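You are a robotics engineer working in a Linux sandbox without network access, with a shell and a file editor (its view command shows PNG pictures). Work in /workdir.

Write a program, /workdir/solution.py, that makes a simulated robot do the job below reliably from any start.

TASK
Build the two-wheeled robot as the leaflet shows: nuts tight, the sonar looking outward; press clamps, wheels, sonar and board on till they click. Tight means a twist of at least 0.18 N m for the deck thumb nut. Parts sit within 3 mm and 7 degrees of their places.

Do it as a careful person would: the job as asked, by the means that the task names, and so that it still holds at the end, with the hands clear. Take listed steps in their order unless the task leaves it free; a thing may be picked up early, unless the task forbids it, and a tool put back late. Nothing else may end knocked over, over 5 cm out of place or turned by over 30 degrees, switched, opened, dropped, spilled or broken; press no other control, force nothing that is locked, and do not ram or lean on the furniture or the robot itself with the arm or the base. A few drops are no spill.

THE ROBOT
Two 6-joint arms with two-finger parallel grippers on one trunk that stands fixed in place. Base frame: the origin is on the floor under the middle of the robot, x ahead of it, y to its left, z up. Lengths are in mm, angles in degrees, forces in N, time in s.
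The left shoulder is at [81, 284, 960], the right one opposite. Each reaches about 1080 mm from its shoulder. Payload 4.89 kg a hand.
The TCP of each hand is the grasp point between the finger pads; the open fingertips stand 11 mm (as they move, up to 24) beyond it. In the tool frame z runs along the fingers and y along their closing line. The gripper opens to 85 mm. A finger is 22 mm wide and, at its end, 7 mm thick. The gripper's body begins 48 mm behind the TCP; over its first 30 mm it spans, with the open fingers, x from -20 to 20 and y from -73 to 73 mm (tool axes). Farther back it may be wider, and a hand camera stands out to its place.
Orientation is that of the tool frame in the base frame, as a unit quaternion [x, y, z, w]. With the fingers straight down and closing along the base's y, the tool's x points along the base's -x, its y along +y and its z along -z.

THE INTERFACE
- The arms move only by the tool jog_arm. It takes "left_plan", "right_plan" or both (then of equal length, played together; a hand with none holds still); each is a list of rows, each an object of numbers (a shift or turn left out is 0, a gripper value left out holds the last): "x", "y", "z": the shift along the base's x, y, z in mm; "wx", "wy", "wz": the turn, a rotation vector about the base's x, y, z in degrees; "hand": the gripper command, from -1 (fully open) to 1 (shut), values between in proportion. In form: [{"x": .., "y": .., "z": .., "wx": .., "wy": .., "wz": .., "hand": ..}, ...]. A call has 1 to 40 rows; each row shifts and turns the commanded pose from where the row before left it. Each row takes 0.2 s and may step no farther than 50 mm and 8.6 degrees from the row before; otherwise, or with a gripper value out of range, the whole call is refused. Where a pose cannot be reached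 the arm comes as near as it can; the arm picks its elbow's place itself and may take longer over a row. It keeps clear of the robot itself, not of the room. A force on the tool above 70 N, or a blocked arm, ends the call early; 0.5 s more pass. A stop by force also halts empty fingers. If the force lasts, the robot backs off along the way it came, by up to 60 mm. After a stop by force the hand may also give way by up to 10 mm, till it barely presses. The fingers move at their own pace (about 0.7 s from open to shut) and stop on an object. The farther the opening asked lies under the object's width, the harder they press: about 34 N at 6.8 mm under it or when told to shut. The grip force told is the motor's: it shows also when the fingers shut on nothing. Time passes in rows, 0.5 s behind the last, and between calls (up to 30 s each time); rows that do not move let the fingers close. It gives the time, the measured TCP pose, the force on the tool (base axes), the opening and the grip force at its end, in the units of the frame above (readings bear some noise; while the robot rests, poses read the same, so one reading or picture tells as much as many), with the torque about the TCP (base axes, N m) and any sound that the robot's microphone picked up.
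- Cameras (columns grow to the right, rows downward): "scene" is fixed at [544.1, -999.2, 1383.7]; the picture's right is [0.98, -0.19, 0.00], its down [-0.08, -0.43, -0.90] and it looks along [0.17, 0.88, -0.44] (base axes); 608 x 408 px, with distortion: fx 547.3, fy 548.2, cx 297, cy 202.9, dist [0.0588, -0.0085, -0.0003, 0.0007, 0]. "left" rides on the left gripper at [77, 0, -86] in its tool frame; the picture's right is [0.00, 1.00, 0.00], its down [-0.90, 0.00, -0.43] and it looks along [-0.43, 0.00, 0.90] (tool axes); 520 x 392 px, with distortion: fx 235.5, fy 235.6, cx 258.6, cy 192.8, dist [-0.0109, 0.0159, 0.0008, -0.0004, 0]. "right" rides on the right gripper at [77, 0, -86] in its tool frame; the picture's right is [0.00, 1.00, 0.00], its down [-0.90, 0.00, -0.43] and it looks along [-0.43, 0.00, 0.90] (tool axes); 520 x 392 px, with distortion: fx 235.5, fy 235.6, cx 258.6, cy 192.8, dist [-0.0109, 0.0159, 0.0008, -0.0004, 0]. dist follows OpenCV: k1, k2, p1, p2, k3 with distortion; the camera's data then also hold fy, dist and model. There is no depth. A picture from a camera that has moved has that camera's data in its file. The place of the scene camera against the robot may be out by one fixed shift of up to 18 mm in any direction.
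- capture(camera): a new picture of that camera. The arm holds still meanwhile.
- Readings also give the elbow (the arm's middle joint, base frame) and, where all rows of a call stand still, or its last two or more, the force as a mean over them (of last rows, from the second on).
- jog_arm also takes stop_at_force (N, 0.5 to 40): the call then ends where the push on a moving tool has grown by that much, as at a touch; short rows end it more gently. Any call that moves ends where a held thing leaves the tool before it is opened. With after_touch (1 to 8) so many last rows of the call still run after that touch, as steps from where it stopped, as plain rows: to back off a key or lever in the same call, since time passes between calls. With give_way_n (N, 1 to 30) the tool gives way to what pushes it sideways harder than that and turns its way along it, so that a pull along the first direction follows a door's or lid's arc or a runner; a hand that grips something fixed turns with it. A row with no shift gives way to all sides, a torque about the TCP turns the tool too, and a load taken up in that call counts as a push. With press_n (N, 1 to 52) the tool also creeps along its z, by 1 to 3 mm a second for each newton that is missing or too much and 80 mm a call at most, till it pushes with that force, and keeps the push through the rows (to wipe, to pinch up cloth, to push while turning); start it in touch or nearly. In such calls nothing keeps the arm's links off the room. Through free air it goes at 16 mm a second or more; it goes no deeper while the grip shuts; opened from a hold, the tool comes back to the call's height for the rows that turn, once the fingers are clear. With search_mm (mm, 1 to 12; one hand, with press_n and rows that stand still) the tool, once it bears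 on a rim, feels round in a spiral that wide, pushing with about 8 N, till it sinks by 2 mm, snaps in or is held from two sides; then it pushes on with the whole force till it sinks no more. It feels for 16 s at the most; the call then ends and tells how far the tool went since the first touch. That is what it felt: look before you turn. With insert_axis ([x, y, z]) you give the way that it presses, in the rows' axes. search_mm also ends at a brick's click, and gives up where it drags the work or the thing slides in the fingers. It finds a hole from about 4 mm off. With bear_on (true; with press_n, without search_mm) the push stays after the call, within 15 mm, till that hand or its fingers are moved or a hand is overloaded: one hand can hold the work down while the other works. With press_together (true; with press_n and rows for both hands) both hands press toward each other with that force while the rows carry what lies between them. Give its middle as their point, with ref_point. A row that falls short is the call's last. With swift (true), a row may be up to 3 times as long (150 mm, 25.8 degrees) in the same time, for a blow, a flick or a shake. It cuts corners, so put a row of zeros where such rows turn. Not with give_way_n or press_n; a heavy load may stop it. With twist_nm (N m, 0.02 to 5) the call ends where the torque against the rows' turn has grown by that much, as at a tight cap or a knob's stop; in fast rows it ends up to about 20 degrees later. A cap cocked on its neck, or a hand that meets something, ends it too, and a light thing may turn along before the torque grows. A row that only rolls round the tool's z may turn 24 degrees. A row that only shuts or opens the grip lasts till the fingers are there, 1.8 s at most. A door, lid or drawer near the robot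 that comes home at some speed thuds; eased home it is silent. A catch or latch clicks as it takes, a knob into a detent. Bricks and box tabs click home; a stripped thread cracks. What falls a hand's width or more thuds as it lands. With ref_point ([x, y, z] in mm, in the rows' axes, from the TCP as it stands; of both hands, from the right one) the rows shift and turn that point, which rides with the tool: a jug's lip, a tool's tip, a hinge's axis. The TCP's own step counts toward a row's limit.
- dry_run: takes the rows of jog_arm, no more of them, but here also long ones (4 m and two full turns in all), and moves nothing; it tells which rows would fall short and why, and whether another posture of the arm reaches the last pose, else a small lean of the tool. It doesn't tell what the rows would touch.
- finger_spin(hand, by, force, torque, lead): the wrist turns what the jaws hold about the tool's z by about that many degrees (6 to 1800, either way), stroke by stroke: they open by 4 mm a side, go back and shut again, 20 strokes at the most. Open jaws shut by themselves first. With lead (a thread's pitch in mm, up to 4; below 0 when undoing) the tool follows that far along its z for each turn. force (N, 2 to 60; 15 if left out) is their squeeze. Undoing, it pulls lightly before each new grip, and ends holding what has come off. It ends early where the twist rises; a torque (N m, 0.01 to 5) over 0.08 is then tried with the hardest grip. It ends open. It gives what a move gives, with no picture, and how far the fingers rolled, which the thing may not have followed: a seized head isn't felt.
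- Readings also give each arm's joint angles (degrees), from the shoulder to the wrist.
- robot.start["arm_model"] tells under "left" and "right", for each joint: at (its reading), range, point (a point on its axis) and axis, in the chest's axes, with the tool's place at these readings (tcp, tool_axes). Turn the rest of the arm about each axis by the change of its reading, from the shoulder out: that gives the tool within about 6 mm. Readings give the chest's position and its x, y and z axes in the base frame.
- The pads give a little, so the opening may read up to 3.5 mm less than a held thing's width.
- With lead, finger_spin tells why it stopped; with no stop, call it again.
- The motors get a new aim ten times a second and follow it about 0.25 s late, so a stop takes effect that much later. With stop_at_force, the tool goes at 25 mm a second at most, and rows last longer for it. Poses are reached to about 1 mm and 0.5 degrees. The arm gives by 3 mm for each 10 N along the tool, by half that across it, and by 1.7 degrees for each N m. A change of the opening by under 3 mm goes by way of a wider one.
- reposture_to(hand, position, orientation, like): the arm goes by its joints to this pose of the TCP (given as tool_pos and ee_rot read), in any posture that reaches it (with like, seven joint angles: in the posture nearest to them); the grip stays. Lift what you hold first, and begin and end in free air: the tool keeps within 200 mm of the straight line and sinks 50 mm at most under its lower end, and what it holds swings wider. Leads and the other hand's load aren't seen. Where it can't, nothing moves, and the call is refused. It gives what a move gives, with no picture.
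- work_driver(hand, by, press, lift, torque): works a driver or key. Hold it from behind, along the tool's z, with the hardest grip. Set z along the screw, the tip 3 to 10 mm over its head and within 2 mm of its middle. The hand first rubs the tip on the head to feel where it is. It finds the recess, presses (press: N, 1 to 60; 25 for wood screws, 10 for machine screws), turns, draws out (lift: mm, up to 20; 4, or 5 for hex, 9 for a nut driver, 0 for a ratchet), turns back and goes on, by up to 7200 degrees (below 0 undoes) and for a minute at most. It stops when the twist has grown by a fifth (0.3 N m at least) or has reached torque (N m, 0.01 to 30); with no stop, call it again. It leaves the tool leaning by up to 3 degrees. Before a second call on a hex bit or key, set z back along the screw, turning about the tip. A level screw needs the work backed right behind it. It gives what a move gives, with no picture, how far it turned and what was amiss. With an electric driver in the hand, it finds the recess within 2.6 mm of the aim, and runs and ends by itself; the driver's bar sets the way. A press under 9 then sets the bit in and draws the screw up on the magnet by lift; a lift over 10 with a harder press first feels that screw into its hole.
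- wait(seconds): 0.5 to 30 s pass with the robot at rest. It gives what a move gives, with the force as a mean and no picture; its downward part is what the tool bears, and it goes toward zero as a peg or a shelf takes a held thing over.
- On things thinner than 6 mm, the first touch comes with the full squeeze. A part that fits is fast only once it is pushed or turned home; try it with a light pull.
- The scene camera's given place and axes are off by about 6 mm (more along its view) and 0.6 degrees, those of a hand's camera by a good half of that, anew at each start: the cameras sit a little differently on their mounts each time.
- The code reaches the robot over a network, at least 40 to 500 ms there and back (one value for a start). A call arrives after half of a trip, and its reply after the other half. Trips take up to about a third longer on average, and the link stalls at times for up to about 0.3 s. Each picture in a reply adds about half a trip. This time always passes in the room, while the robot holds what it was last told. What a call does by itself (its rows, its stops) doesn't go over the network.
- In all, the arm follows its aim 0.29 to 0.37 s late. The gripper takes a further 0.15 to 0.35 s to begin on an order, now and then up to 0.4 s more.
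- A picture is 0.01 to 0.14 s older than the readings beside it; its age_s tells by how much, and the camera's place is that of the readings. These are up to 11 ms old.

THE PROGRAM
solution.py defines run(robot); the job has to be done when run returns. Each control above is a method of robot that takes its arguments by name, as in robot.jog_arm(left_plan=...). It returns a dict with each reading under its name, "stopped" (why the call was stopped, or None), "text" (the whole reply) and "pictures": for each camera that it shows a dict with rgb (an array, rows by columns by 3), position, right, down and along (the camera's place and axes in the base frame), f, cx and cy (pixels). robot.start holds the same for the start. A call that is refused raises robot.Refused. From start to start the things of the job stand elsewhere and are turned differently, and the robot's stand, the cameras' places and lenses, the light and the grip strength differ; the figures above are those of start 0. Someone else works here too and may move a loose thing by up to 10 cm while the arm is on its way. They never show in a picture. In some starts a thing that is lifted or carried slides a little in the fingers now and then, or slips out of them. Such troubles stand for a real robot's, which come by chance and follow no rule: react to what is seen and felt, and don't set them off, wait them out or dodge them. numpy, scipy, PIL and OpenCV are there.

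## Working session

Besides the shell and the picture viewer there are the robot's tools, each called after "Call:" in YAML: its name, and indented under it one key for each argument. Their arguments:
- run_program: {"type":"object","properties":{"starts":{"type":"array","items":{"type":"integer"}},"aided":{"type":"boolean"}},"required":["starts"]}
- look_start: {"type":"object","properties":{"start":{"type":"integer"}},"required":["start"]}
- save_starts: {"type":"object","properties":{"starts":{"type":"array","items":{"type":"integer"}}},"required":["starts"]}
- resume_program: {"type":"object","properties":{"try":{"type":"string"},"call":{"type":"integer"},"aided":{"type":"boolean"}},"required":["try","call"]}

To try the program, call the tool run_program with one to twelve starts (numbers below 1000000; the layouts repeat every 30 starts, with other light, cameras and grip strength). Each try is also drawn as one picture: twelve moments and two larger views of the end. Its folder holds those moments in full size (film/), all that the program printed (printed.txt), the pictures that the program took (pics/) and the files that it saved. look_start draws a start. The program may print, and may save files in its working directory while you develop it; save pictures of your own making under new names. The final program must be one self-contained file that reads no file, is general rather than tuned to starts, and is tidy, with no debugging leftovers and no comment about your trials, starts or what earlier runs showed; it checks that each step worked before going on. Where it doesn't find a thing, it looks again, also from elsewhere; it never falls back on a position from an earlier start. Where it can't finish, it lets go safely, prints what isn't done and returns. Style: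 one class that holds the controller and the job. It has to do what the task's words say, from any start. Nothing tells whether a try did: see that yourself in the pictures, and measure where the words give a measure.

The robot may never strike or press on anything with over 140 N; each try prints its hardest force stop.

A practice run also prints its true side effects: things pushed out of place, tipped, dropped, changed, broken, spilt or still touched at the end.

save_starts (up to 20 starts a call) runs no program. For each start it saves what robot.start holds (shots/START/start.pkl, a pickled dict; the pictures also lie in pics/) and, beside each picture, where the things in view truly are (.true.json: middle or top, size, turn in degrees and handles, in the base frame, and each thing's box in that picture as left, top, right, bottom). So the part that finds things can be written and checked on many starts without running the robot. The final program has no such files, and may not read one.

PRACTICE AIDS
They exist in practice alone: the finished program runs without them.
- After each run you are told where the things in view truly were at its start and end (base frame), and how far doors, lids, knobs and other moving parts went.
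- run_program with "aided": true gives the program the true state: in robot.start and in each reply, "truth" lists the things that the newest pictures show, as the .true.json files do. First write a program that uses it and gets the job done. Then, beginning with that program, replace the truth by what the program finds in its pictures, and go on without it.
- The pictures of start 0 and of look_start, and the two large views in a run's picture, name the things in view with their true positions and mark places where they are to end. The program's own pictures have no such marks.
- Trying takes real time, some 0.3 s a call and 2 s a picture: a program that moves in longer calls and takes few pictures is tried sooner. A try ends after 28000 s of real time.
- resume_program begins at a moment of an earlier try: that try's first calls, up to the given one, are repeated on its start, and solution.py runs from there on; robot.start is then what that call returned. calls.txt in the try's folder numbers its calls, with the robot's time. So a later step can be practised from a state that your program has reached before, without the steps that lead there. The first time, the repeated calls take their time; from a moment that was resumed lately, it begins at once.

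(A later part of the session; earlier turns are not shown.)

```bash
cd /workdir && cat src/b_vis.py
```

```text
# ---------------------------------------------------------------- pictures

def make_view(picture, hand, tool, width):
    """A picture with its lens data; the camera's pose is filled in by the caller."""
    rgb = np.asarray(picture['rgb'], np.float32) / 255
    left, _, right = np.linalg.svd(np.c_[picture['right'], picture['down'], picture['along']])
    lens = np.array([[picture['f'], 0, picture['cx']], [0, picture.get('fy', picture['f']), picture['cy']], [0, 0, 1]])
    return Record(hand=hand, rgb=rgb, lab=cv2.GaussianBlur(cv2.cvtColor(rgb, cv2.COLOR_RGB2Lab), (0, 0), 0.6), lens=lens,
                  distortion=np.array(picture.get('dist', np.zeros(5)), float), told=pose(picture['position'], left @ right),
                  told_tool=tool, fingers=hand_model(round(width), False), other_hand=[], camera=None, tool=None, masks=None)


def project(view, points):
    q = (points - view.camera[:3, 3]) @ view.camera[:3, :3]
    x, y = np.clip(q[:, :2] / np.maximum(q[:, 2:], 1), -2, 2).T
    k1, k2, p1, p2, _ = view.distortion
    r = x * x + y * y
    gain = 1 + k1 * r + k2 * r * r
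    bent = np.c_[x * gain + 2 * p1 * x * y + p2 * (r + 2 * x * x), y * gain + p1 * (r + 2 * y * y) + 2 * p2 * x * y]
    return bent * view.lens.diagonal()[:2] + view.lens[:2, 2]


def in_sight(view, points, blockers=()):
    """Which points lie in the picture and are hidden neither by the hands nor by a blocker."""
    pixels, eye = project(view, points), view.camera[:3, 3]
    seen = ((pixels > 3) & (pixels < np.array(view.lab.shape[1::-1]) - 4)).all(1)
    way = points - eye
    for blocker in [body(view.fingers, view.tool), *view.other_hand, *blockers]:
        to = middle_of(blocker) - eye
        along = np.clip(way @ to / (way * way).sum(1), 0, 1)
        near = seen & (np.linalg.norm(along[:, None] * way - to, axis=1) < blocker.shape.radius)
        if near.any():
            back = inverse(blocker.T)
            seen[near] = ~hides(blocker.shape, moved(back, points[near]), moved(back, eye))
    return seen


def visible_edges(view, shape, T, blockers):
    """The model's edge points that show in the picture, and which of them lie on an outline."""
    sight = moved(inverse(T), view.camera[:3, 3]) - shape.points
    left, right = (sight * shape.left).sum(1) > 0, (sight * shape.right).sum(1) > 0
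    which = np.flatnonzero((left != right) | (shape.sharp & left & right))
    which = which[in_sight(view, moved(T, shape.points[which]), [body(shape, T), *blockers])]
    return which, (left != right)[which]


def match_edges(view, shape, T, which, reach):
    """Seeks the picture's edge across each model edge, within about the reach (pixels).

    Gives the points, the pixels per mm of their motion across the edge, the offsets found and the edges' strengths.
    """
    points = moved(T, shape.points[which])
    pixels = project(view, points)
    slopes = np.stack([project(view, points + 0.1 * axis) - pixels for axis in (EX, EY, EZ)], 2) / 0.1
    along = unit(np.einsum('nij,nj->ni', slopes, shape.tangents[which] @ T[:3, :3].T))
    across = along[:, ::-1] * (1, -1)
    offsets = np.arange(-np.ceil(2.5 * reach + 1), np.ceil(2.5 * reach + 1) + 0.1, 0.5)
    line = pixels[:, None] + offsets[:, None] * across[:, None]
    profile = sum(cv2.remap(view.lab, (line + k * along[:, None]).astype(np.float32), None, cv2.INTER_CUBIC,
                            borderMode=cv2.BORDER_REPLICATE) for k in (-1, 0, 1)) / 3
    change = np.linalg.norm(profile[:, 2:] - profile[:, :-2], axis=2)
    before, peak, after = change[:, :-2], change[:, 1:-1], change[:, 2:]
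    merit = peak * (peak > before) * (peak >= after) * np.exp(-0.5 * (offsets[2:-2] / reach) ** 2)
    best = np.arange(len(which)), merit.argmax(1)
    bend = np.minimum(before[best] - 2 * peak[best] + after[best], -1e-6)
    found = offsets[2:-2][best[1]] + np.clip(0.25 * (before[best] - after[best]) / bend, -0.5, 0.5)
    return points, np.einsum('ni,nij->nj', across, slopes), found, peak[best] * (merit[best] > 0)


def motion_rows(points, slopes, frame):
    """Pixels of edge motion for each mm and degree that the points shift and turn in a frame."""
    return np.c_[slopes @ frame[:3, :3], np.radians(np.cross(points - frame[:3, 3], slopes)) @ frame[:3, :3]]


def robust_step(rows, offsets, strengths, reach, values, spread):
    """The change of the values that best explains the offsets; the values are expected within the spread of zero."""
    step, prior = np.zeros(len(values)), 1 / np.asarray(spread, float) ** 2
    for _ in range(5):
        weights = np.minimum(strengths / 10, 1) ** 2 / (1 + ((offsets - rows @ step) / (0.4 * reach)) ** 2) / reach ** 2
        step = np.linalg.solve(rows.T @ (rows * weights[:, None]) + np.diag(prior), rows.T @ (weights * offsets) - prior * values)
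    return step


def fit(shape, T, views, spread, blockers=(), reaches=(3, 2, 1.5, 1, 1), axes=np.eye(3)):
    """Moves a model onto the edges in the views. The spread tells how free it is along and about the axes."""
    frame, values, start = pose(moved(T, shape.middle), axes), np.zeros(6), T
    for i, reach in enumerate(reaches):
        if i % 3 == 0:
            shown = [(view, visible_edges(view, shape, T, blockers)[0]) for view in views]
        found = [match_edges(view, shape, T, which, reach) for view, which in shown if len(which)]
        if not found:
            break
        points, slopes, offsets, strengths = map(np.concatenate, zip(*found))
        rows = motion_rows(points, slopes, frame @ pose(values[:3]))
        values = values + robust_step(rows, offsets, strengths, reach, values, spread)
        T = frame @ twist(values) @ inverse(frame) @ start
    return T


def aim(view, errors):
    """Sets a view's camera and tool, given its hand's errors: six of the camera's mount, three of the arm's readings."""
    to_table = pose(errors[6:] - TABLE_HEIGHT * EZ)
    view.camera, view.tool = to_table @ view.told @ twist(errors[:6]), to_table @ view.told_tool


def view_from(view, tool):
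    """The view, without its picture, that the same camera would have with the tool at another pose."""
    return Record(**{**vars(view), 'tool': tool, 'camera': tool @ inverse(view.tool) @ view.camera})


def calibrate(views, errors, things):
    """Finds both hands' errors (2 x 9) from pictures of things that stand flat on the table, and corrects the things' poses."""
    spread = np.r_[np.tile([3, 3, 5, 0.4, 0.4, 0.4, 0.5, 0.5, 1], 2), np.full(3 * len(things), 9)]
    for reach in (4, 4, 3, 3, 2, 2, 1.5, 1, 1):
        found = []
        for view, (i, thing) in itertools.product(views, enumerate(things)):
            side = HANDS.index(view.hand)
            aim(view, errors[side])
            which = visible_edges(view, thing.shape, thing.T, [])[0]
            if len(which):
                points, slopes, offsets, strengths = match_edges(view, thing.shape, thing.T, which, reach)
                rows = np.zeros((len(which), len(spread)))
                rows[:, 9 * side:9 * side + 9] = -np.c_[motion_rows(points, slopes, view.camera), slopes]
                rows[:, 18 + 3 * i:21 + 3 * i] = motion_rows(points, slopes, thing.T)[:, [0, 1, 5]]
                found.append((rows, offsets, strengths))
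        step = robust_step(*map(np.concatenate, zip(*found)), reach, np.r_[errors.ravel(), np.zeros(3 * len(things))], spread)
        errors = errors + step[:18].reshape(2, 9)
        for thing, (x, y, yaw) in zip(things, step[18:].reshape(-1, 3)):
            thing.T = thing.T @ shift(x, y) @ turn(EZ, yaw)
    for view in views:
        aim(view, errors[HANDS.index(view.hand)])
    return errors


# ---------------------------------------------------------------- finding things

def merit_of(found):
    return found.merit


def colour_masks(view):
    """Which pixels have each of the models' colours, judged against the table's wood, and which are free of the fingers."""
    if view.masks is None:
        rgb = cv2.GaussianBlur(view.rgb, (0, 0), 0.7)
        log = np.log(rgb + 0.04)
        red, blue, value = log[..., 0] - log[..., 1], log[..., 2] - log[..., 1], rgb.max(2)
        warmth, chroma, hue = red - blue, np.hypot(red, blue), np.degrees(np.arctan2(blue, red)) % 360
        wood = (warmth > 0.15) & (abs(red - 0.15) < 0.15) & (blue > -0.5) & (value > 0.35)
        wood_warmth, light = (np.median(warmth[wood]), np.median(value[wood])) if wood.mean() > 0.05 else (0.35, 0.8)
        pale = (warmth < 0.6 * wood_warmth) & (chroma < 0.25) & (value > 0.4 * light)
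        bright = rgb[..., 2] - cv2.medianBlur((rgb[..., 2] * 255).astype(np.uint8), 31) / 255 > 0.05
        yellow = (blue < -0.2 - 0.6 * wood_warmth) & (abs(hue - 283) < 22)
        covered = np.zeros(value.shape, np.uint8)
        for corners, _ in view.fingers.solids:
            cv2.fillConvexPoly(covered, cv2.convexHull(project(view, moved(view.tool, corners)).astype(np.int32)), 1)
        masks = {'red': (red > 0.5) & (abs(blue) < 0.5 * red), 'teal': (chroma > 0.25) & (abs(hue - 182) < 18),
                 'green': (chroma > 0.25) & (abs(hue - 222) < 22), 'blue': (chroma > 0.3) & (abs(hue - 130) < 30),
                 'yellow': yellow, 'brass': yellow | (bright & (value > 0.93)), 'black': value < 0.5 * light,
                 'grey': pale, 'paper': pale | ~wood, 'white': bright & (chroma < 0.25),
                 'free': cv2.dilate(covered, np.ones((9, 9), np.uint8)) == 0}
        view.masks = {name: mask.astype(np.float32) for name, mask in masks.items()}
    return view.masks


def colour_map(views, colour, height, area):
    """For each cell of a level plane, the share of the views that see the colour there."""
    x, y = np.meshgrid(np.arange(*area[0], CELL), np.arange(*area[1], CELL), indexing='ij')
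    cells = np.stack([x, y, np.full(x.shape, height)], 2)
    votes, voters = 0, 0
    for view in views:
        pixels = project(view, cells.reshape(-1, 3)).reshape(*x.shape, 2).astype(np.float32)
        masks = colour_masks(view)
        voters = voters + cv2.remap(masks['free'], pixels, None, cv2.INTER_LINEAR)
        votes = votes + cv2.remap(masks['free'] * masks[colour], pixels, None, cv2.INTER_LINEAR)
    return cells, (votes / np.maximum(voters, min(len(views), 2))).astype(np.float32)


def best_matches(cells, shares, outline, yaws, count):
    """The poses in a colour map where the outline is best filled, with little of the colour around it."""
    half = int(np.linalg.norm(outline, axis=1).max() / CELL) + 7
    replies = []
    for yaw in yaws:
        inside = np.zeros((2 * half + 1,) * 2, np.uint8)
        corners = (outline @ turn(EZ, yaw)[:2, :2].T)[:, ::-1] / CELL + half
        cv2.fillConvexPoly(inside, cv2.convexHull((corners * 16).astype(np.int32)), 1, shift=4)
        around = cv2.dilate(inside, np.ones((11, 11), np.uint8)) - inside
        replies.append(cv2.filter2D(shares, -1, inside / inside.sum() - 0.6 * around / around.sum(), borderType=cv2.BORDER_REPLICATE))
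    best, which, found = np.max(replies, 0), np.argmax(replies, 0), []
    while len(found) < count and best.max() > 0.15:
        i, j = np.unravel_index(best.argmax(), best.shape)
        found.append(shift(*cells[i, j, :2]) @ turn(EZ, yaws[which[i, j]]))
        cv2.circle(best, (int(j), int(i)), half - 3, 0, -1)
    return found


def agreement(shape, T, views, blockers=()):
    """From 0 to 1: how well the model's edges and colours show in the views."""
    merit, weight = 0.0, 10.0
    spots, normals = moved(T, shape.spots), shape.normals @ T[:3, :3].T
    lit = (shape.colours != 'white') | (normals[:, 2] > 0.5)
    for view in views:
        which, outline = visible_edges(view, shape, T, blockers)
        if len(which) < 5:
            continue
        _, _, offsets, strengths = match_edges(view, shape, T, which, 1)
        edges = np.average(np.minimum(strengths / 7, 1) * np.exp(-(offsets / 1.2) ** 2), weights=0.5 + outline)
        shown = np.flatnonzero(lit & (((view.camera[:3, 3] - spots) * normals).sum(1) > 0))
        shown = shown[::1 + len(shown) // 150]
        shown = shown[in_sight(view, spots[shown], [body(shape, T), *blockers])]
        masks, pixels = colour_masks(view), project(view, spots[shown]).round().astype(int)
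        hits = [masks[name][row, column] for name, (column, row) in zip(shape.colours[shown], pixels)]
        merit += len(which) * edges * min(1, 0.4 + np.mean(hits) if hits else 0.7)
        weight += len(which)
    return merit / weight


def best_views(views, point, blockers, count):
    """The views that show a point best: near to it, and free of the fingers all round it."""
    around = point + np.array([[0, 0, 0], [15, 0, 0], [-15, 0, 0], [0, 15, 0], [0, -15, 0]])
    merits = [in_sight(view, around, blockers).mean() ** 2 / np.linalg.norm(view.camera[:3, 3] - point) for view in views]
    return [views[i] for i in np.argsort(merits)[::-1][:count] if merits[i] > 0]


def top_spots(shape, colour, T):
    return moved(T, shape.spots[(shape.colours == colour) & (shape.normals @ T[2, :3] > 0.5)])


def free_map(views, colour, height, area, others):
    """A colour map without the places that other things explain."""
    cells, shares = colour_map(views, colour, height, area)
    for other in others:
        near = np.linalg.norm(cells - middle_of(other), axis=2) < other.shape.radius + 8
        large = other.shape.radius > 200
        if near.any() and (large or colour in other.shape.colours):
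            shares[near] *= outside_by(other.shape, moved(inverse(other.T), cells[near] * (1, 1, not large))) > 5
    return cells, shares


def sinking(shape, T, others):
    """How deep a model sinks into the table or into one of the others."""
    depths = [-lowest(shape, T)]
    for other in others:
        relative = inverse(other.T) @ T
        depths += [-outside_by(other.shape, moved(relative, shape.probes)).min(), -outside_by(shape, moved(inverse(relative), other.shape.probes)).min()]
    return max(depths)


def close_fit(shape, T, views, others):
    T = fit(shape, T, views, (3, 3, 3, 5, 5, 8), others, (4, 3, 2, 1.5, 1, 1))
    return Record(T=T, merit=agreement(shape, T, views, others))


def polish(shape, found, views, others):
    """Tries a doubtful fit again, tilted and raised, for as long as that does better."""
    nudges = [turn(axis, angle) for axis in (EX, EY, EZ) for angle in (-12, 12)] + [shift(z=-6), shift(z=6)]
    while found.merit < CONVINCING:
        middle = pose(moved(found.T, shape.middle))
        best = max((close_fit(shape, middle @ nudge @ inverse(middle) @ found.T, views, others) for nudge in nudges), key=merit_of)
        if best.merit < found.merit + 0.02:
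            break
        found = best
    return found


def candidates(kind, rest, views, area, others):
    """Fits of a kind of thing that lies about as in its rest, the likeliest places first, each with its best views."""
    shape, top = kind.shape, top_spots(kind.shape, kind.colour, rest)
    period = 360 // sum((rest @ like @ inverse(rest))[2, 2] > 0.99 for like in kind.likes)
    cells, shares = free_map(views, kind.colour, np.median(top[:, 2]), area, others)
    for place in best_matches(cells, shares, top[:, :2] - top[:, :2].mean(0), range(0, min(period, 180), 15), 7):
        near = best_views(views, moved(place, top.mean(0) * EZ), others, 4)
        starts = [place @ turn(EZ, yaw) @ shift(*-top[:, :2].mean(0)) @ rest for yaw in range(0, period, 180 if shape.radius > 50 else 30)]
        rough = [fit(shape, T, near[:3], (5, 5, 3, 3, 3, 12), others, (4, 3, 2)) for T in starts]
        rough.sort(key=lambda T: -agreement(shape, T, near, others))
        yield max((close_fit(shape, T, near, others) for T in rough[:2]), key=merit_of), near


def search(kind, views, area, others, heights=(2,)):
    """The fit of a kind of thing within an area that the views bear out best, or None."""
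    def is_possible(found):
        return found.merit > kind.believable and sinking(kind.shape, found.T, others) < kind.shape.radius / 25 + 2.8

    doubtful = []
    for height, rest in itertools.product(heights, kind.rests):
        for found, near in candidates(kind, shift(z=height) @ rest, views, area, others):
            if found.merit > CONVINCING and is_possible(found):
                return found
            doubtful.append((found, near))
    doubtful.sort(key=lambda pair: -pair[0].merit)
    fits = [polish(kind.shape, found, near, others) for found, near in doubtful[:3]] + [found for found, _ in doubtful]
    return max(filter(is_possible, fits), key=merit_of, default=None)


def levelled(kind, found, views, others):
    """The fit laid flat in its nearest rest, if the views bear that out as well."""
    up = max(((rest @ like)[2, :3] for rest in kind.rests for like in kind.likes), key=lambda up: up @ found.T[2, :3])
    middle = pose(moved(found.T, kind.shape.middle))
    T = middle @ swing(found.T[:3, :3] @ up, EZ) @ inverse(middle) @ found.T
    T = fit(kind.shape, T, views, (2, 2, 2, 1e-3, 1e-3, 4), others, (1.5, 1, 1))
    flat = Record(T=T, merit=agreement(kind.shape, T, views, others))
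    return flat if flat.merit > found.merit - 0.025 else found


def flat_fit(shape, T, views, others=(), reaches=(5, 4, 3, 2, 2, 1.5, 1, 1)):
    """Fits a thing that stands flat on the table."""
    T = fit(shape, shift(*T[:2, 3]) @ turn(EZ, heading(T)), views, (9, 9, 1e-3, 1e-3, 1e-3, 6), others, reaches)
    return Record(shape=shape, T=T, merit=agreement(shape, T, views, others))


def find_trays(views, area):
    """The left and the right tray: the best pair that lies side by side."""
    places = best_matches(*colour_map(views, 'grey', TRAY_FLOOR, area), rectangle(125, 110, 1), range(-15, 16, 5), 5)
    left, right = ([flat_fit(MODELS[f'{hand} tray'], T, views) for T in places] for hand in HANDS)
    pairs = [(a, b) for a in left for b in right if a.T[1, 3] - b.T[1, 3] > 300 and abs(a.T[0, 3] - b.T[0, 3]) < 130]
    return max(pairs, key=lambda pair: pair[0].merit + pair[1].merit, default=None)


def find_leaflet(views, middle):
    """The leaflet, which stands behind the middle of the trays."""
    cells, shares = colour_map(views, 'paper', 2, ((middle[0] + 126, middle[0] + 340), both(420, middle[1])))
    shares[0] = 0
    places = best_matches(cells, shares, box((0, 60), both(215), [0])[:, :2], range(-12, 13, 3), 3)
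    fits = [flat_fit(MODELS['leaflet'], T @ shift(x, y), views) for T in places for x in (-10, 4) for y in (-10, 10)]
    return max(fits, key=merit_of, default=None)
```

```bash
cd /workdir && cat src/c_plan.py
```

```text
# ---------------------------------------------------------------- reach and clearance

def arm_layout(hand, place, along):
    """For places of the TCP and directions of the fingers: the axis of the wrist's middle joint,
    the end of the forearm, and how far that is from the shoulder."""
    shoulder = np.array([60, 420 * SIDES[hand], 220])
    wrist = place - 242 * along - shoulder
    radius = np.maximum(np.hypot(wrist[..., 0], wrist[..., 1]), 135)
    bearing = np.arctan2(wrist[..., 1], wrist[..., 0]) + SIDES[hand] * np.arcsin(134 / radius)
    normal = np.stack([-np.sin(bearing), np.cos(bearing), 0 * bearing], -1)
    axis = unit(np.cross(along, normal))
    forearm = wrist - 100 * axis + 134 * SIDES[hand] * normal
    return axis, shoulder + forearm, np.linalg.norm(forearm, axis=-1)


def roll_of(hand, T):
    """The angle of the wrist's last joint."""
    axis = arm_layout(hand, T[..., :3, 3], T[..., :3, 2])[0]
    return np.degrees(np.arctan2((axis * T[..., :3, 1]).sum(-1) * -1, (axis * T[..., :3, 0]).sum(-1) * -1))


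def tool_at(hand, place, along, roll):
    x = moved(turn(along, -roll), -arm_layout(hand, place, along)[0])
    return pose(place, np.c_[x, np.cross(along, x), along])


def effort(hand, T):
    """How awkward tool poses are for an arm; infinite where it does not reach them."""
    stretch, roll = arm_layout(hand, T[..., :3, 3], T[..., :3, 2])[2], abs(roll_of(hand, T))
    lean = np.degrees(np.arccos(np.clip(-T[..., 2, 2], -1, 1)))
    reached = (stretch > 240) & (stretch < 803) & (roll < 160) & (lean < 53) & (T[..., 1, 3] * SIDES[hand] > -280)
    return np.where(reached, lean / 20 + np.maximum(stretch - 770, 0) / 40 + stretch / 1000 + (roll / 200) ** 2, np.inf)


def gap(shape, T, things, enough):
    """The least distance from a model to the table and the things, or what is enough if it is more."""
    least, back = min(enough, lowest(shape, T)), inverse(T)
    if things:
        distances = outside_by(shape, moved(back, np.array([middle_of(thing) for thing in things])))
        for thing, far in zip(things, distances):
            if least > 0 and far < thing.shape.radius + least:
                least = min(least, outside_by(shape, moved(back @ thing.T, thing.shape.probes)).min(),
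                            outside_by(thing.shape, moved(inverse(thing.T) @ T, shape.probes)).min())
    return least


def arm_gap(hand, T, things):
    """The least distance from the wrist's joints to the table and the things."""
    axis, forearm, _ = arm_layout(hand, T[:3, 3], T[:3, 2])
    joints = np.array([forearm, T[:3, 3] - 242 * T[:3, 2] - 100 * axis])
    return min([joints[:, 2].min()] + [outside_by(thing.shape, moved(inverse(thing.T), joints)).min() for thing in things]) - 65


def best_stance(hand, tools, efforts, width, things, spares, bound=np.inf):
    """The cheapest of the tool poses at which the fingers can close on a width, and open by one of the spares."""
    best = None
    for i in np.argsort(efforts):
        T = tools[i]
        if efforts[i] >= bound:
            break
        if gap(hand_model(round(width + 3.5), True), T, things, 2) < 1.1 or arm_gap(hand, T, things) < 10:
            continue
        for rank, spare in enumerate(spares):
            fingers = hand_model(round(width + spare), True)
            cost = efforts[i] + 0.5 * rank + 0.6 * (4 - gap(fingers, shift(z=3) @ T, things, 4))
            if cost < bound and gap(fingers, T, things, 2) >= 1.1:
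                best, bound = Record(T=T, like=i, opening=width + spare, cost=cost), cost
    return best


def plan_move(thing, target, others, hands=HANDS):
    """The best hand and grip to take a thing from where it is to a target pose, or None."""
    kind, options, best, bound = thing.kind, [], None, np.inf
    for hand in hands:
        picks, puts = thing.T @ kind.tools, target @ kind.tools
        for grip, *stances in zip(kind.grips, picks, effort(hand, picks), puts, effort(hand, puts)):
            options.append((grip.cost + stances[1].min() + stances[3].min(), hand, grip, *stances))
    for least, hand, grip, picks, pick_efforts, puts, put_efforts in sorted(options, key=lambda option: option[0]):
        if least >= bound:
            break
        pick = best_stance(hand, picks, pick_efforts, grip.width, [thing, *others], (16, 11, 7), bound - least + pick_efforts.min())
        put = pick and best_stance(hand, puts, put_efforts, grip.width, [body(kind.shape, target), *others], (10, 6), bound - grip.cost - pick.cost)
        if put:
            bound = grip.cost + pick.cost + put.cost
            best = Record(hand=hand, grip=grip, pick=pick, put=put, cost=bound)
    return best


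def leaning(bearing, lean):
    """The direction of fingers that lean from the vertical and point toward a bearing."""
    return moved(turn(EZ, bearing) @ turn(EY, -lean), -EZ)


def watching_poses(view, thing, eye, blockers):
    """Tool poses from which the view's hand sees a thing well, and from another side than an eye does; the best first."""
    point, hand, rated = middle_of(thing), view.hand, []
    probes = moved(thing.T, thing.shape.probes[::1 + len(thing.shape.probes) // 25])
    for bearing, far, height, lean, roll in itertools.product(range(0, 181, 30), (65, 100, 135), (15, 50), (20, 45), range(-140, 141, 70)):
        bearing *= -SIDES[hand]
        T = tool_at(hand, point - far * leaning(bearing, 90) + height * EZ, leaning(bearing, lean), roll)
        if np.isfinite(effort(hand, T)):
            trial = view_from(view, T)
            ray = point - trial.camera[:3, 3]
            spread = np.linalg.norm(np.cross(unit(ray), unit(point - eye)))
            rated.append((in_sight(trial, probes, blockers).mean() * spread / np.linalg.norm(ray), T))
    return [T for merit, T in sorted(rated, key=lambda pair: -pair[0]) if merit > 0.001]


def pressing_poses(hand, points):
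    """Tool poses at which an edge of the shut fingertips rests on one of the points, the wrist on its own side; the handiest first."""
    fingers, tools = hand_model(0, False), []
    for point, bearing, lean, roll in itertools.product(points, range(0, 181, 30), (10, 20, 30, 40), turns(EZ, 4)):
        T = turn(EZ, -SIDES[hand] * bearing) @ turn(EY, 180 - lean) @ roll
        corners = moved(T, fingers.corners)
        tools.append(pose(point - corners[corners[:, 2] < corners[:, 2].min() + 0.1].mean(0)) @ T)
    efforts = effort(hand, np.array(tools))
    return [tools[i] for i in np.argsort(efforts) if np.isfinite(efforts[i])]


def free_spots(thing, middle, others):
    """Places on the table or in a tray with room all round for a thing, the handiest first."""
    room = model([(prism(circle(thing.shape.radius + 16), TRAY_FLOOR + 1.5, 60), None)], step=6)
    places = [middle + (x, y, 0) for x in range(-160, 101, 20) for y in range(-420, 421, 20)]
    places.sort(key=lambda place: np.linalg.norm(place - middle_of(thing)) + 1.2 * np.linalg.norm(place - (660, middle[1], 0)))
    taken = []
    for place in places:
        if (place[0] - thing.shape.radius > middle[0] - 190 and all(np.linalg.norm(place - other) > 35 for other in taken)
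                and gap(room, pose(place), others, 1) > 0):
            taken.append(place)
            in_tray = any(outside_by(other.shape, moved(inverse(other.T), place[None] + EZ))[0] < 0 for other in others)
            yield pose(place + EZ * TRAY_FLOOR * in_tray)


def plan_stopover(thing, target, spots, others):
    """A pose at a free spot, and the move there, from which a thing can go on to its target, if it has one."""
    kind, found = thing.kind, []
    for spot, rest, yaw in ((spot, rest, yaw) for spot in spots for rest in kind.rests[:1] + kind.rests[1:] * (not found) for yaw in turns(EZ, 8)):
        T = spot @ yaw @ shift(*-moved(rest, kind.shape.middle)[:2]) @ rest
        plan = plan_move(thing, T, others)
        onward = plan and (plan_move(Record(kind=kind, shape=kind.shape, T=T), target, others) if target is not None else plan)
        if onward:
            found.append((plan.cost + onward.cost, T, plan))
        if len(found) == 6:
            break
    return min(found, key=lambda option: option[0])[1:] if found else (None, None)
```

```bash
cd /workdir && sed -n 1,330p src/d_job.py
```

```text
# ---------------------------------------------------------------- the job

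def step_of(name, seat, rim, caught, clicks=False, way=-EZ):
    """A part's seat on the chassis and the way in. It may first touch a rim that far before the seat,
    and it has entered once it is less than caught from it."""
    return Record(kind=KINDS[name], seat=seat, rim=rim, caught=caught, clicks=clicks, way=way, part=None, done=False)


def leaflet_steps():
    return [step_of('battery', shift(-35, 0, 22), 4, 2),
            *[step_of('motor', side @ shift(0, 32, 26), 8, 2.5) for side in HALF],
            *[step_of('clamp', side @ shift(0, 26, 26.3), 24, 4, True) for side in HALF],
            *[step_of('wheel', side @ shift(0, 58, 26.2), 10.5, 4, True, moved(side, -EY)) for side in HALF],
            step_of('sonar', shift(68.2, 0, 36), 9.5, 5.5, True),
            *[step_of('pillar', shift(x, 0, 28), 48, 3) for x in STUDS],
            step_of('deck', shift(-14, 0, 44), 16, 3),
            *[step_of('nut', shift(x, 0, 62), 5, 1.5) for x in STUDS],
            step_of('board', shift(-14, 0, 48.5), 7.5, 4.5, True)]


RETRY_OFFSETS = [(0, 0), (0, 0), (0, 0.9), (0, -0.9), (0.9, 0), (-0.9, 0), (1, 1), (-1, -1), (1, -1), (-1, 1), (0, 2), (0, -2), (2, 0), (-2, 0)]
TRAVEL_HEIGHT = 64
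TIGHT = 0.25


class Setback(Exception):
    """Something did not go as planned; the step may be tried again."""


def other_hand(hand):
    return HANDS[1 - HANDS.index(hand)]


def nearer_hand(point):
    return 'left' if point[1] > 0 else 'right'


class Builder:
    """Controls both arms and does the job."""

    def __init__(self, robot):
        self.robot, self.readings = robot, dict(robot.start)
        self.errors = np.zeros((2, 9))
        self.aims = {hand: self.tool(hand) for hand in HANDS}
        self.steps = leaflet_steps()
        self.fixtures, self.parts, self.last_views = [], [], {}
        self.middle = self.work_place = self.chassis = self.load = self.holder = None
        self.clicked = False

    # ------------------------------------------------------------ what is known

    def told_tool(self, hand):
        return pose(self.readings[f'{hand}_tool_pos'], Rotation.from_quat(self.readings[f'{hand}_ee_rot']).as_matrix())

    def tool(self, hand):
        return pose(self.errors[HANDS.index(hand), 6:] - TABLE_HEIGHT * EZ) @ self.told_tool(hand)

    def width(self, hand):
        return self.readings[f'{hand}_width']

    def hand_body(self, hand):
        return body(hand_model(round(self.width(hand)), True), self.tool(hand))

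    def others(self, *left_out):
        return self.fixtures + [part for part in self.parts if all(part is not thing for thing in left_out)]

    def loose_parts(self):
        return [part for part in self.parts if part.seat is None and part is not self.chassis]

    def zone(self, T=None):
        return body(MODELS['work zone'], self.chassis.T if T is None else T)

    def set_chassis(self, T):
        self.chassis.T = T
        for part in self.parts:
            if part.seat is not None:
                part.T = T @ part.seat

    # ------------------------------------------------------------ moving

    def call(self, control, **arguments):
        """Calls a control, takes in its readings and checks that what is carried is still held."""
        try:
            reply = getattr(self.robot, control)(**arguments)
        except self.robot.Refused as refusal:
            raise Setback(f'{control} was refused: {refusal}')
        self.readings.update(reply)
        self.clicked |= 'snap' in str(reply.get('heard'))
        if reply.get('stopped') or control == 'finger_spin':
            self.aims = {hand: self.tool(hand) if f'{hand}_plan' in arguments or arguments.get('hand') == hand else self.aims[hand] for hand in HANDS}
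        if self.load:
            load = self.load
            load.part.T = self.tool(load.hand) @ load.hold
            if self.width(load.hand) < max(load.width - 6, load.width / 3):
                self.load = None
                self.aims[load.hand] = self.tool(load.hand)
                load.part.T = shift(*load.part.T[:2, 3]) @ load.part.kind.rests[0]
                raise Setback(f'the {load.part.kind.name} slipped out of the fingers')
        return reply

    def jog(self, hand, path, stride=48.0, **options):
        """Moves a tool through poses; tells whether it was stopped on the way."""
        rows, last = [], self.aims[hand]
        for T in path:
            change = np.r_[T[:3, 3] - last[:3, 3], rotation_vector(T @ inverse(last))]
            count = int(max(np.linalg.norm(change[:3]) / stride, np.linalg.norm(change[3:]) / 8.3)) + 1
            rows += [dict(zip(('x', 'y', 'z', 'wx', 'wy', 'wz'), (change / count).tolist()))] * count
            last = T
        for i in range(0, len(rows), 38):
            if self.call('jog_arm', **{f'{hand}_plan': rows[i:i + 38] + [{}, {}]}, **options)['stopped']:
                return True
        error = inverse(last) @ self.tool(hand)
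        share = 1 if np.linalg.norm(error[:3, 3]) > 8 else 0.3
        self.aims[hand] = last @ twist(share * np.r_[error[:3, 3], rotation_vector(error)])
        return False

    def move(self, hand, *path):
        """Moves through free air and checks that the tool arrives."""
        for poses in (path, path[-1:], path[-1:]):
            if self.jog(hand, poses):
                raise Setback(f'the {hand} arm was stopped: {self.readings["stopped"]}')
            if distance(self.tool(hand), path[-1]) < 1.5:
                return
        if distance(self.tool(hand), path[-1]) > 4:
            raise Setback(f'the {hand} arm fell short')

    def feel(self, hand, goal, stride):
        """Moves slowly toward a pose, till a light touch; tells how far the tool stays short of it."""
        way = unit(goal[:3, 3] - self.aims[hand][:3, 3])
        self.jog(hand, [goal], stride, stop_at_force=3)
        return (goal[:3, 3] - self.tool(hand)[:3, 3]) @ way

    def set_opening(self, hand, width):
        if abs(self.width(hand) - width) > 1.5:
            self.call('jog_arm', **{f'{hand}_plan': [{'hand': float(np.clip(1 - width / 42.5, -1, 1))}]})

    def route(self, hand, goal, height):
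        """Poses from the tool's aim to a goal, along which the hand and its load keep above a height."""
        start = self.aims[hand]
        ends = np.array([np.r_[T[:3, 3], T[:3, 2], roll_of(hand, T)] for T in (start, goal)])
        count = int(max(distance(start, goal) / 40, (angle_between(start[:3, 2], goal[:3, 2]) + abs(ends[1, 6] - ends[0, 6])) / 8)) + 2
        poses = [tool_at(hand, mix[:3], unit(mix[3:6]), mix[6]) for mix in np.linspace(*ends, count)]
        return [shift(z=max(0, height - min(lowest(moving.shape, moving.T) for moving in self.moving(hand, T)))) @ T for T in poses]

    def moving(self, hand, T):
        """A hand and its load, if the tool were at a pose."""
        carried = [body(self.load.part.shape, T @ self.load.hold)] if self.load and self.load.hand == hand else []
        return [body(hand_model(round(self.width(hand)), True), T), *carried]

    def is_clear(self, hand, T, margin):
        things = self.others(self.load and self.load.hand == hand and self.load.part) + [self.hand_body(other_hand(hand))]
        return arm_gap(hand, T, things) > margin and all(gap(moving.shape, moving.T, things, margin) >= margin for moving in self.moving(hand, T))

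    def travel(self, hand, goal):
        """Takes a tool up, over everything, and down to a goal. The other hand makes room if it is idle."""
        other = other_hand(hand)
        if not (self.holder == other or self.load and self.load.hand == other):
            self.park(other)
        self.fly(hand, goal)

    def fly(self, hand, goal):
        for margin, height in itertools.product((15, 4), range(TRAVEL_HEIGHT, 220, 22)):
            path = self.route(hand, goal, height)
            if all(self.is_clear(hand, T, margin) for T in path):
                return self.move(hand, *path, goal)
        raise Setback(f'the {hand} hand has no free way')

    def park(self, hand):
        home = tool_at(hand, np.array([440, 400 * SIDES[hand], 200.0]), -EZ, 0)
        if distance(self.tool(hand), home) > 10:
            self.fly(hand, home)

    def rise(self, hand, height):
        self.move(hand, shift(z=height) @ self.aims[hand])

    # ------------------------------------------------------------ looking

    def look(self, hand):
        view = make_view(self.call('capture', camera=hand)['pictures'][hand], hand, self.told_tool(hand), self.width(hand))
        view.other_hand = [self.hand_body(other_hand(hand))]
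        aim(view, self.errors[HANDS.index(hand)])
        self.last_views[hand] = view
        return view

    def look_at(self, hand, point, roll, far, leans=(0, 15, 30, 45)):
        """A picture with the fingers pointing at a point from about that far; they lean outward if they must."""
        outward = unit(point * (1, 1, 0) - (60, 420 * SIDES[hand], 0))
        for further, lean, turned in itertools.product((0, 40, 90), np.radians(leans), (roll, roll / 3)):
            along = outward * np.sin(lean) - EZ * np.cos(lean)
            T = tool_at(hand, point - along * (far + further), along, turned)
            things = self.others()
            if np.isfinite(effort(hand, T)) and gap(hand_model(85, True), T, things, 20) >= 20 and arm_gap(hand, T, things) > 20:
                self.travel(hand, T)
                self.set_opening(hand, 85)
                return [self.look(hand)]
        return []

    def scan(self, xs, ys, roll, far):
        """Pictures from above a grid of places."""
        points = [np.array([x, y, 0.0]) for i, y in enumerate(ys) for x in xs[::(-1) ** i]]
        return [view for point in points for view in self.look_at(nearer_hand(point), point, roll, far)]

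    def scan_bench(self, roll):
        return self.scan(self.middle[0] + np.array([-120, 30, 180]), self.middle[1] + np.array([350, 115, -115, -350]), roll, 150)

    def bench_area(self):
        return (self.middle[0] - 220, self.middle[0] + 300), both(520, self.middle[1])

    def add_parts(self, kinds, views):
        """Adds the parts of these kinds that are still missing; tells whether all are there now."""
        for kind in kinds:
            for _ in range(kind.count - sum(part.kind is kind for part in self.parts)):
                found = search(kind, views, self.bench_area(), self.others())
                if found:
                    self.parts.append(Record(kind=kind, shape=kind.shape, T=found.T, seat=None))
        return all(sum(part.kind is kind for part in self.parts) == kind.count for kind in kinds)

    def survey(self):
        """Finds the trays, the leaflet and all the parts, and calibrates the cameras on the chassis."""
        views, trays = [], None
        for roll in (0, 60, -60):
            views += self.scan([570, 770], [130, -130], roll, 200)
            trays = find_trays(views, ((400, 1100), (-640, 600)))
            if trays and min(tray.merit for tray in trays) > 0.25:
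                break
        if not trays:
            raise Setback('the trays are not to be seen')
        self.middle = (trays[0].T[:3, 3] + trays[1].T[:3, 3]) / 2
        self.fixtures = [*trays, body(MODELS['next place'], pose(trays[0].T[:3, 3]))]
        views += self.scan_bench(0)
        self.fixtures += filter(None, [find_leaflet(views, self.middle)])
        self.parts = []
        if not (self.add_parts([KINDS['chassis']], views) or self.add_parts([KINDS['chassis']], self.scan_bench(60))):
            raise Setback('the chassis is not to be seen')
        self.chassis = self.parts[0]
        self.calibrate_cameras()
        for view in views:
            aim(view, self.errors[HANDS.index(view.hand)])
        for tray in trays:
            tray.T = flat_fit(tray.shape, tray.T, views).T
        for roll in (60, -60):
            if self.add_parts(KINDS.values(), views):
                return
            views += self.scan_bench(roll)
        self.add_parts(KINDS.values(), views)

    def calibrate_cameras(self):
        for _ in range(3):
            point = middle_of(self.chassis)
            views = [view for hand in HANDS[::-1] for roll, leans in ((-85, (0, 15, 30)), (0, (35, 20)), (85, (0, 15, 30)))
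                     for view in self.look_at(hand, point, roll, 90, leans)]
            found = flat_fit(self.chassis.shape, self.chassis.T, views)
            errors = calibrate(views, self.errors, [found])
            if min(agreement(found.shape, found.T, [view]) for view in views) > BELIEVABLE:
                self.errors, self.chassis.T = errors, found.T
                self.aims = {hand: self.tool(hand) for hand in HANDS}
                return
            self.inspect(self.chassis, nearer_hand(point))
        raise Setback('the cameras do not agree on the chassis')

    def refine(self, part, views):
        """Fits a loose part to the views; tells whether the newest of them shows it there."""
        if part is self.chassis:
            return self.follow_chassis(views)
        others = self.others(part)
        found = close_fit(part.shape, part.T, views, others)
        found = levelled(part.kind, polish(part.shape, found, views, others) if found.merit > 0.3 else found, views, others)
        if min(found.merit, agreement(part.shape, found.T, views[-1:], others) + 0.05) < BELIEVABLE:
            return False
        part.T = found.T
        return True

    def follow_chassis(self, views):
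        """Fits the chassis, with what is on it, to the views; tells whether they show it there."""
        others = self.others(self.chassis)
        found = flat_fit(self.chassis.shape, self.chassis.T, views, others)
        if min(found.merit, agreement(found.shape, found.T, views[-1:], others) + 0.05) < BELIEVABLE:
            return False
        self.set_chassis(found.T)
        return True

    def inspect(self, part, hand):
        """Looks closely at a part from two sides. If it has gone, looks for it around there, then on the whole bench."""
        for attempt in range(4):
            point = middle_of(part)
            views = self.look_at(hand, point, -50, 85) + self.look_at(hand, point, 50, 85)
            if views and self.refine(part, views):
                return views
            others = [thing for thing in self.others(part) if part is not self.chassis or getattr(thing, 'seat', None) is None]
            area = both(150, point[0]), both(150, point[1])
            found = attempt == 0 and search(part.kind, views, area, others)
            found = found or search(part.kind, views + self.scan(both(50, point[0]), both(60, point[1]), 30 * attempt, 150), area, others, (2, 14, 30, 50))
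            found = found or search(part.kind, self.scan_bench(30 * attempt), self.bench_area(), others)
            if found:
                part.T = found.T
                self.set_chassis(self.chassis.T)
                hand = nearer_hand(middle_of(part))
        raise Setback(f'the {part.kind.name} is not to be seen')

    def refine_hold(self, views):
        """Fits the carried part to both hands' pictures, in case it has slid in the fingers."""
        load, shape, others = self.load, self.load.part.shape, self.others(self.load.part)
        tool = self.tool(load.hand)
        pads = tool @ shift(z=tip_length(load.width) - 5)
        starts = [pads @ shift(z=z) @ turn(EY, angle) @ inverse(pads) @ load.part.T for z, angle in itertools.product((0, 5), (0, -12, 12))]
        fits = [fit(shape, start, views, (2, 0.3, 3, 1, 6, 1), others, axes=tool[:3, :3]) for start in starts]
        slid = max(fits, key=lambda T: agreement(shape, T, views, others))
        if agreement(shape, slid, views, others) > agreement(shape, load.part.T, views, others) + 0.1:
            load.part.T, load.hold = slid, inverse(tool) @ slid

    def watch(self, hand, busy):
        """Brings a hand's camera to where it sees the carried part from the side."""
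        part, eye = self.load.part, self.tool(other_hand(hand)) @ inverse(self.last_views[other_hand(hand)].tool) @ self.last_views[other_hand(hand)].camera
        view = view_from(self.last_views[hand], self.tool(hand))
        view.fingers, view.other_hand = hand_model(85, False), [self.hand_body(other_hand(hand))]
        things = self.others() + busy
        for T in watching_poses(view, part, eye[:3, 3], self.others(part)):
            if gap(hand_model(85, True), T, things, 18) >= 18 and arm_gap(hand, T, things) > 25:
                self.set_opening(hand, 85)
                return self.fly(hand, T)
        raise Setback('the other hand finds no place to look from')

    # ------------------------------------------------------------ picking and placing

    def close_on(self, hand, T, width):
        """Lowers the open fingers to a pose and shuts them; checks that they hold something that wide."""
        self.move(hand, shift(z=18) @ T)
        if self.feel(hand, T, 3) > 2.5:
```

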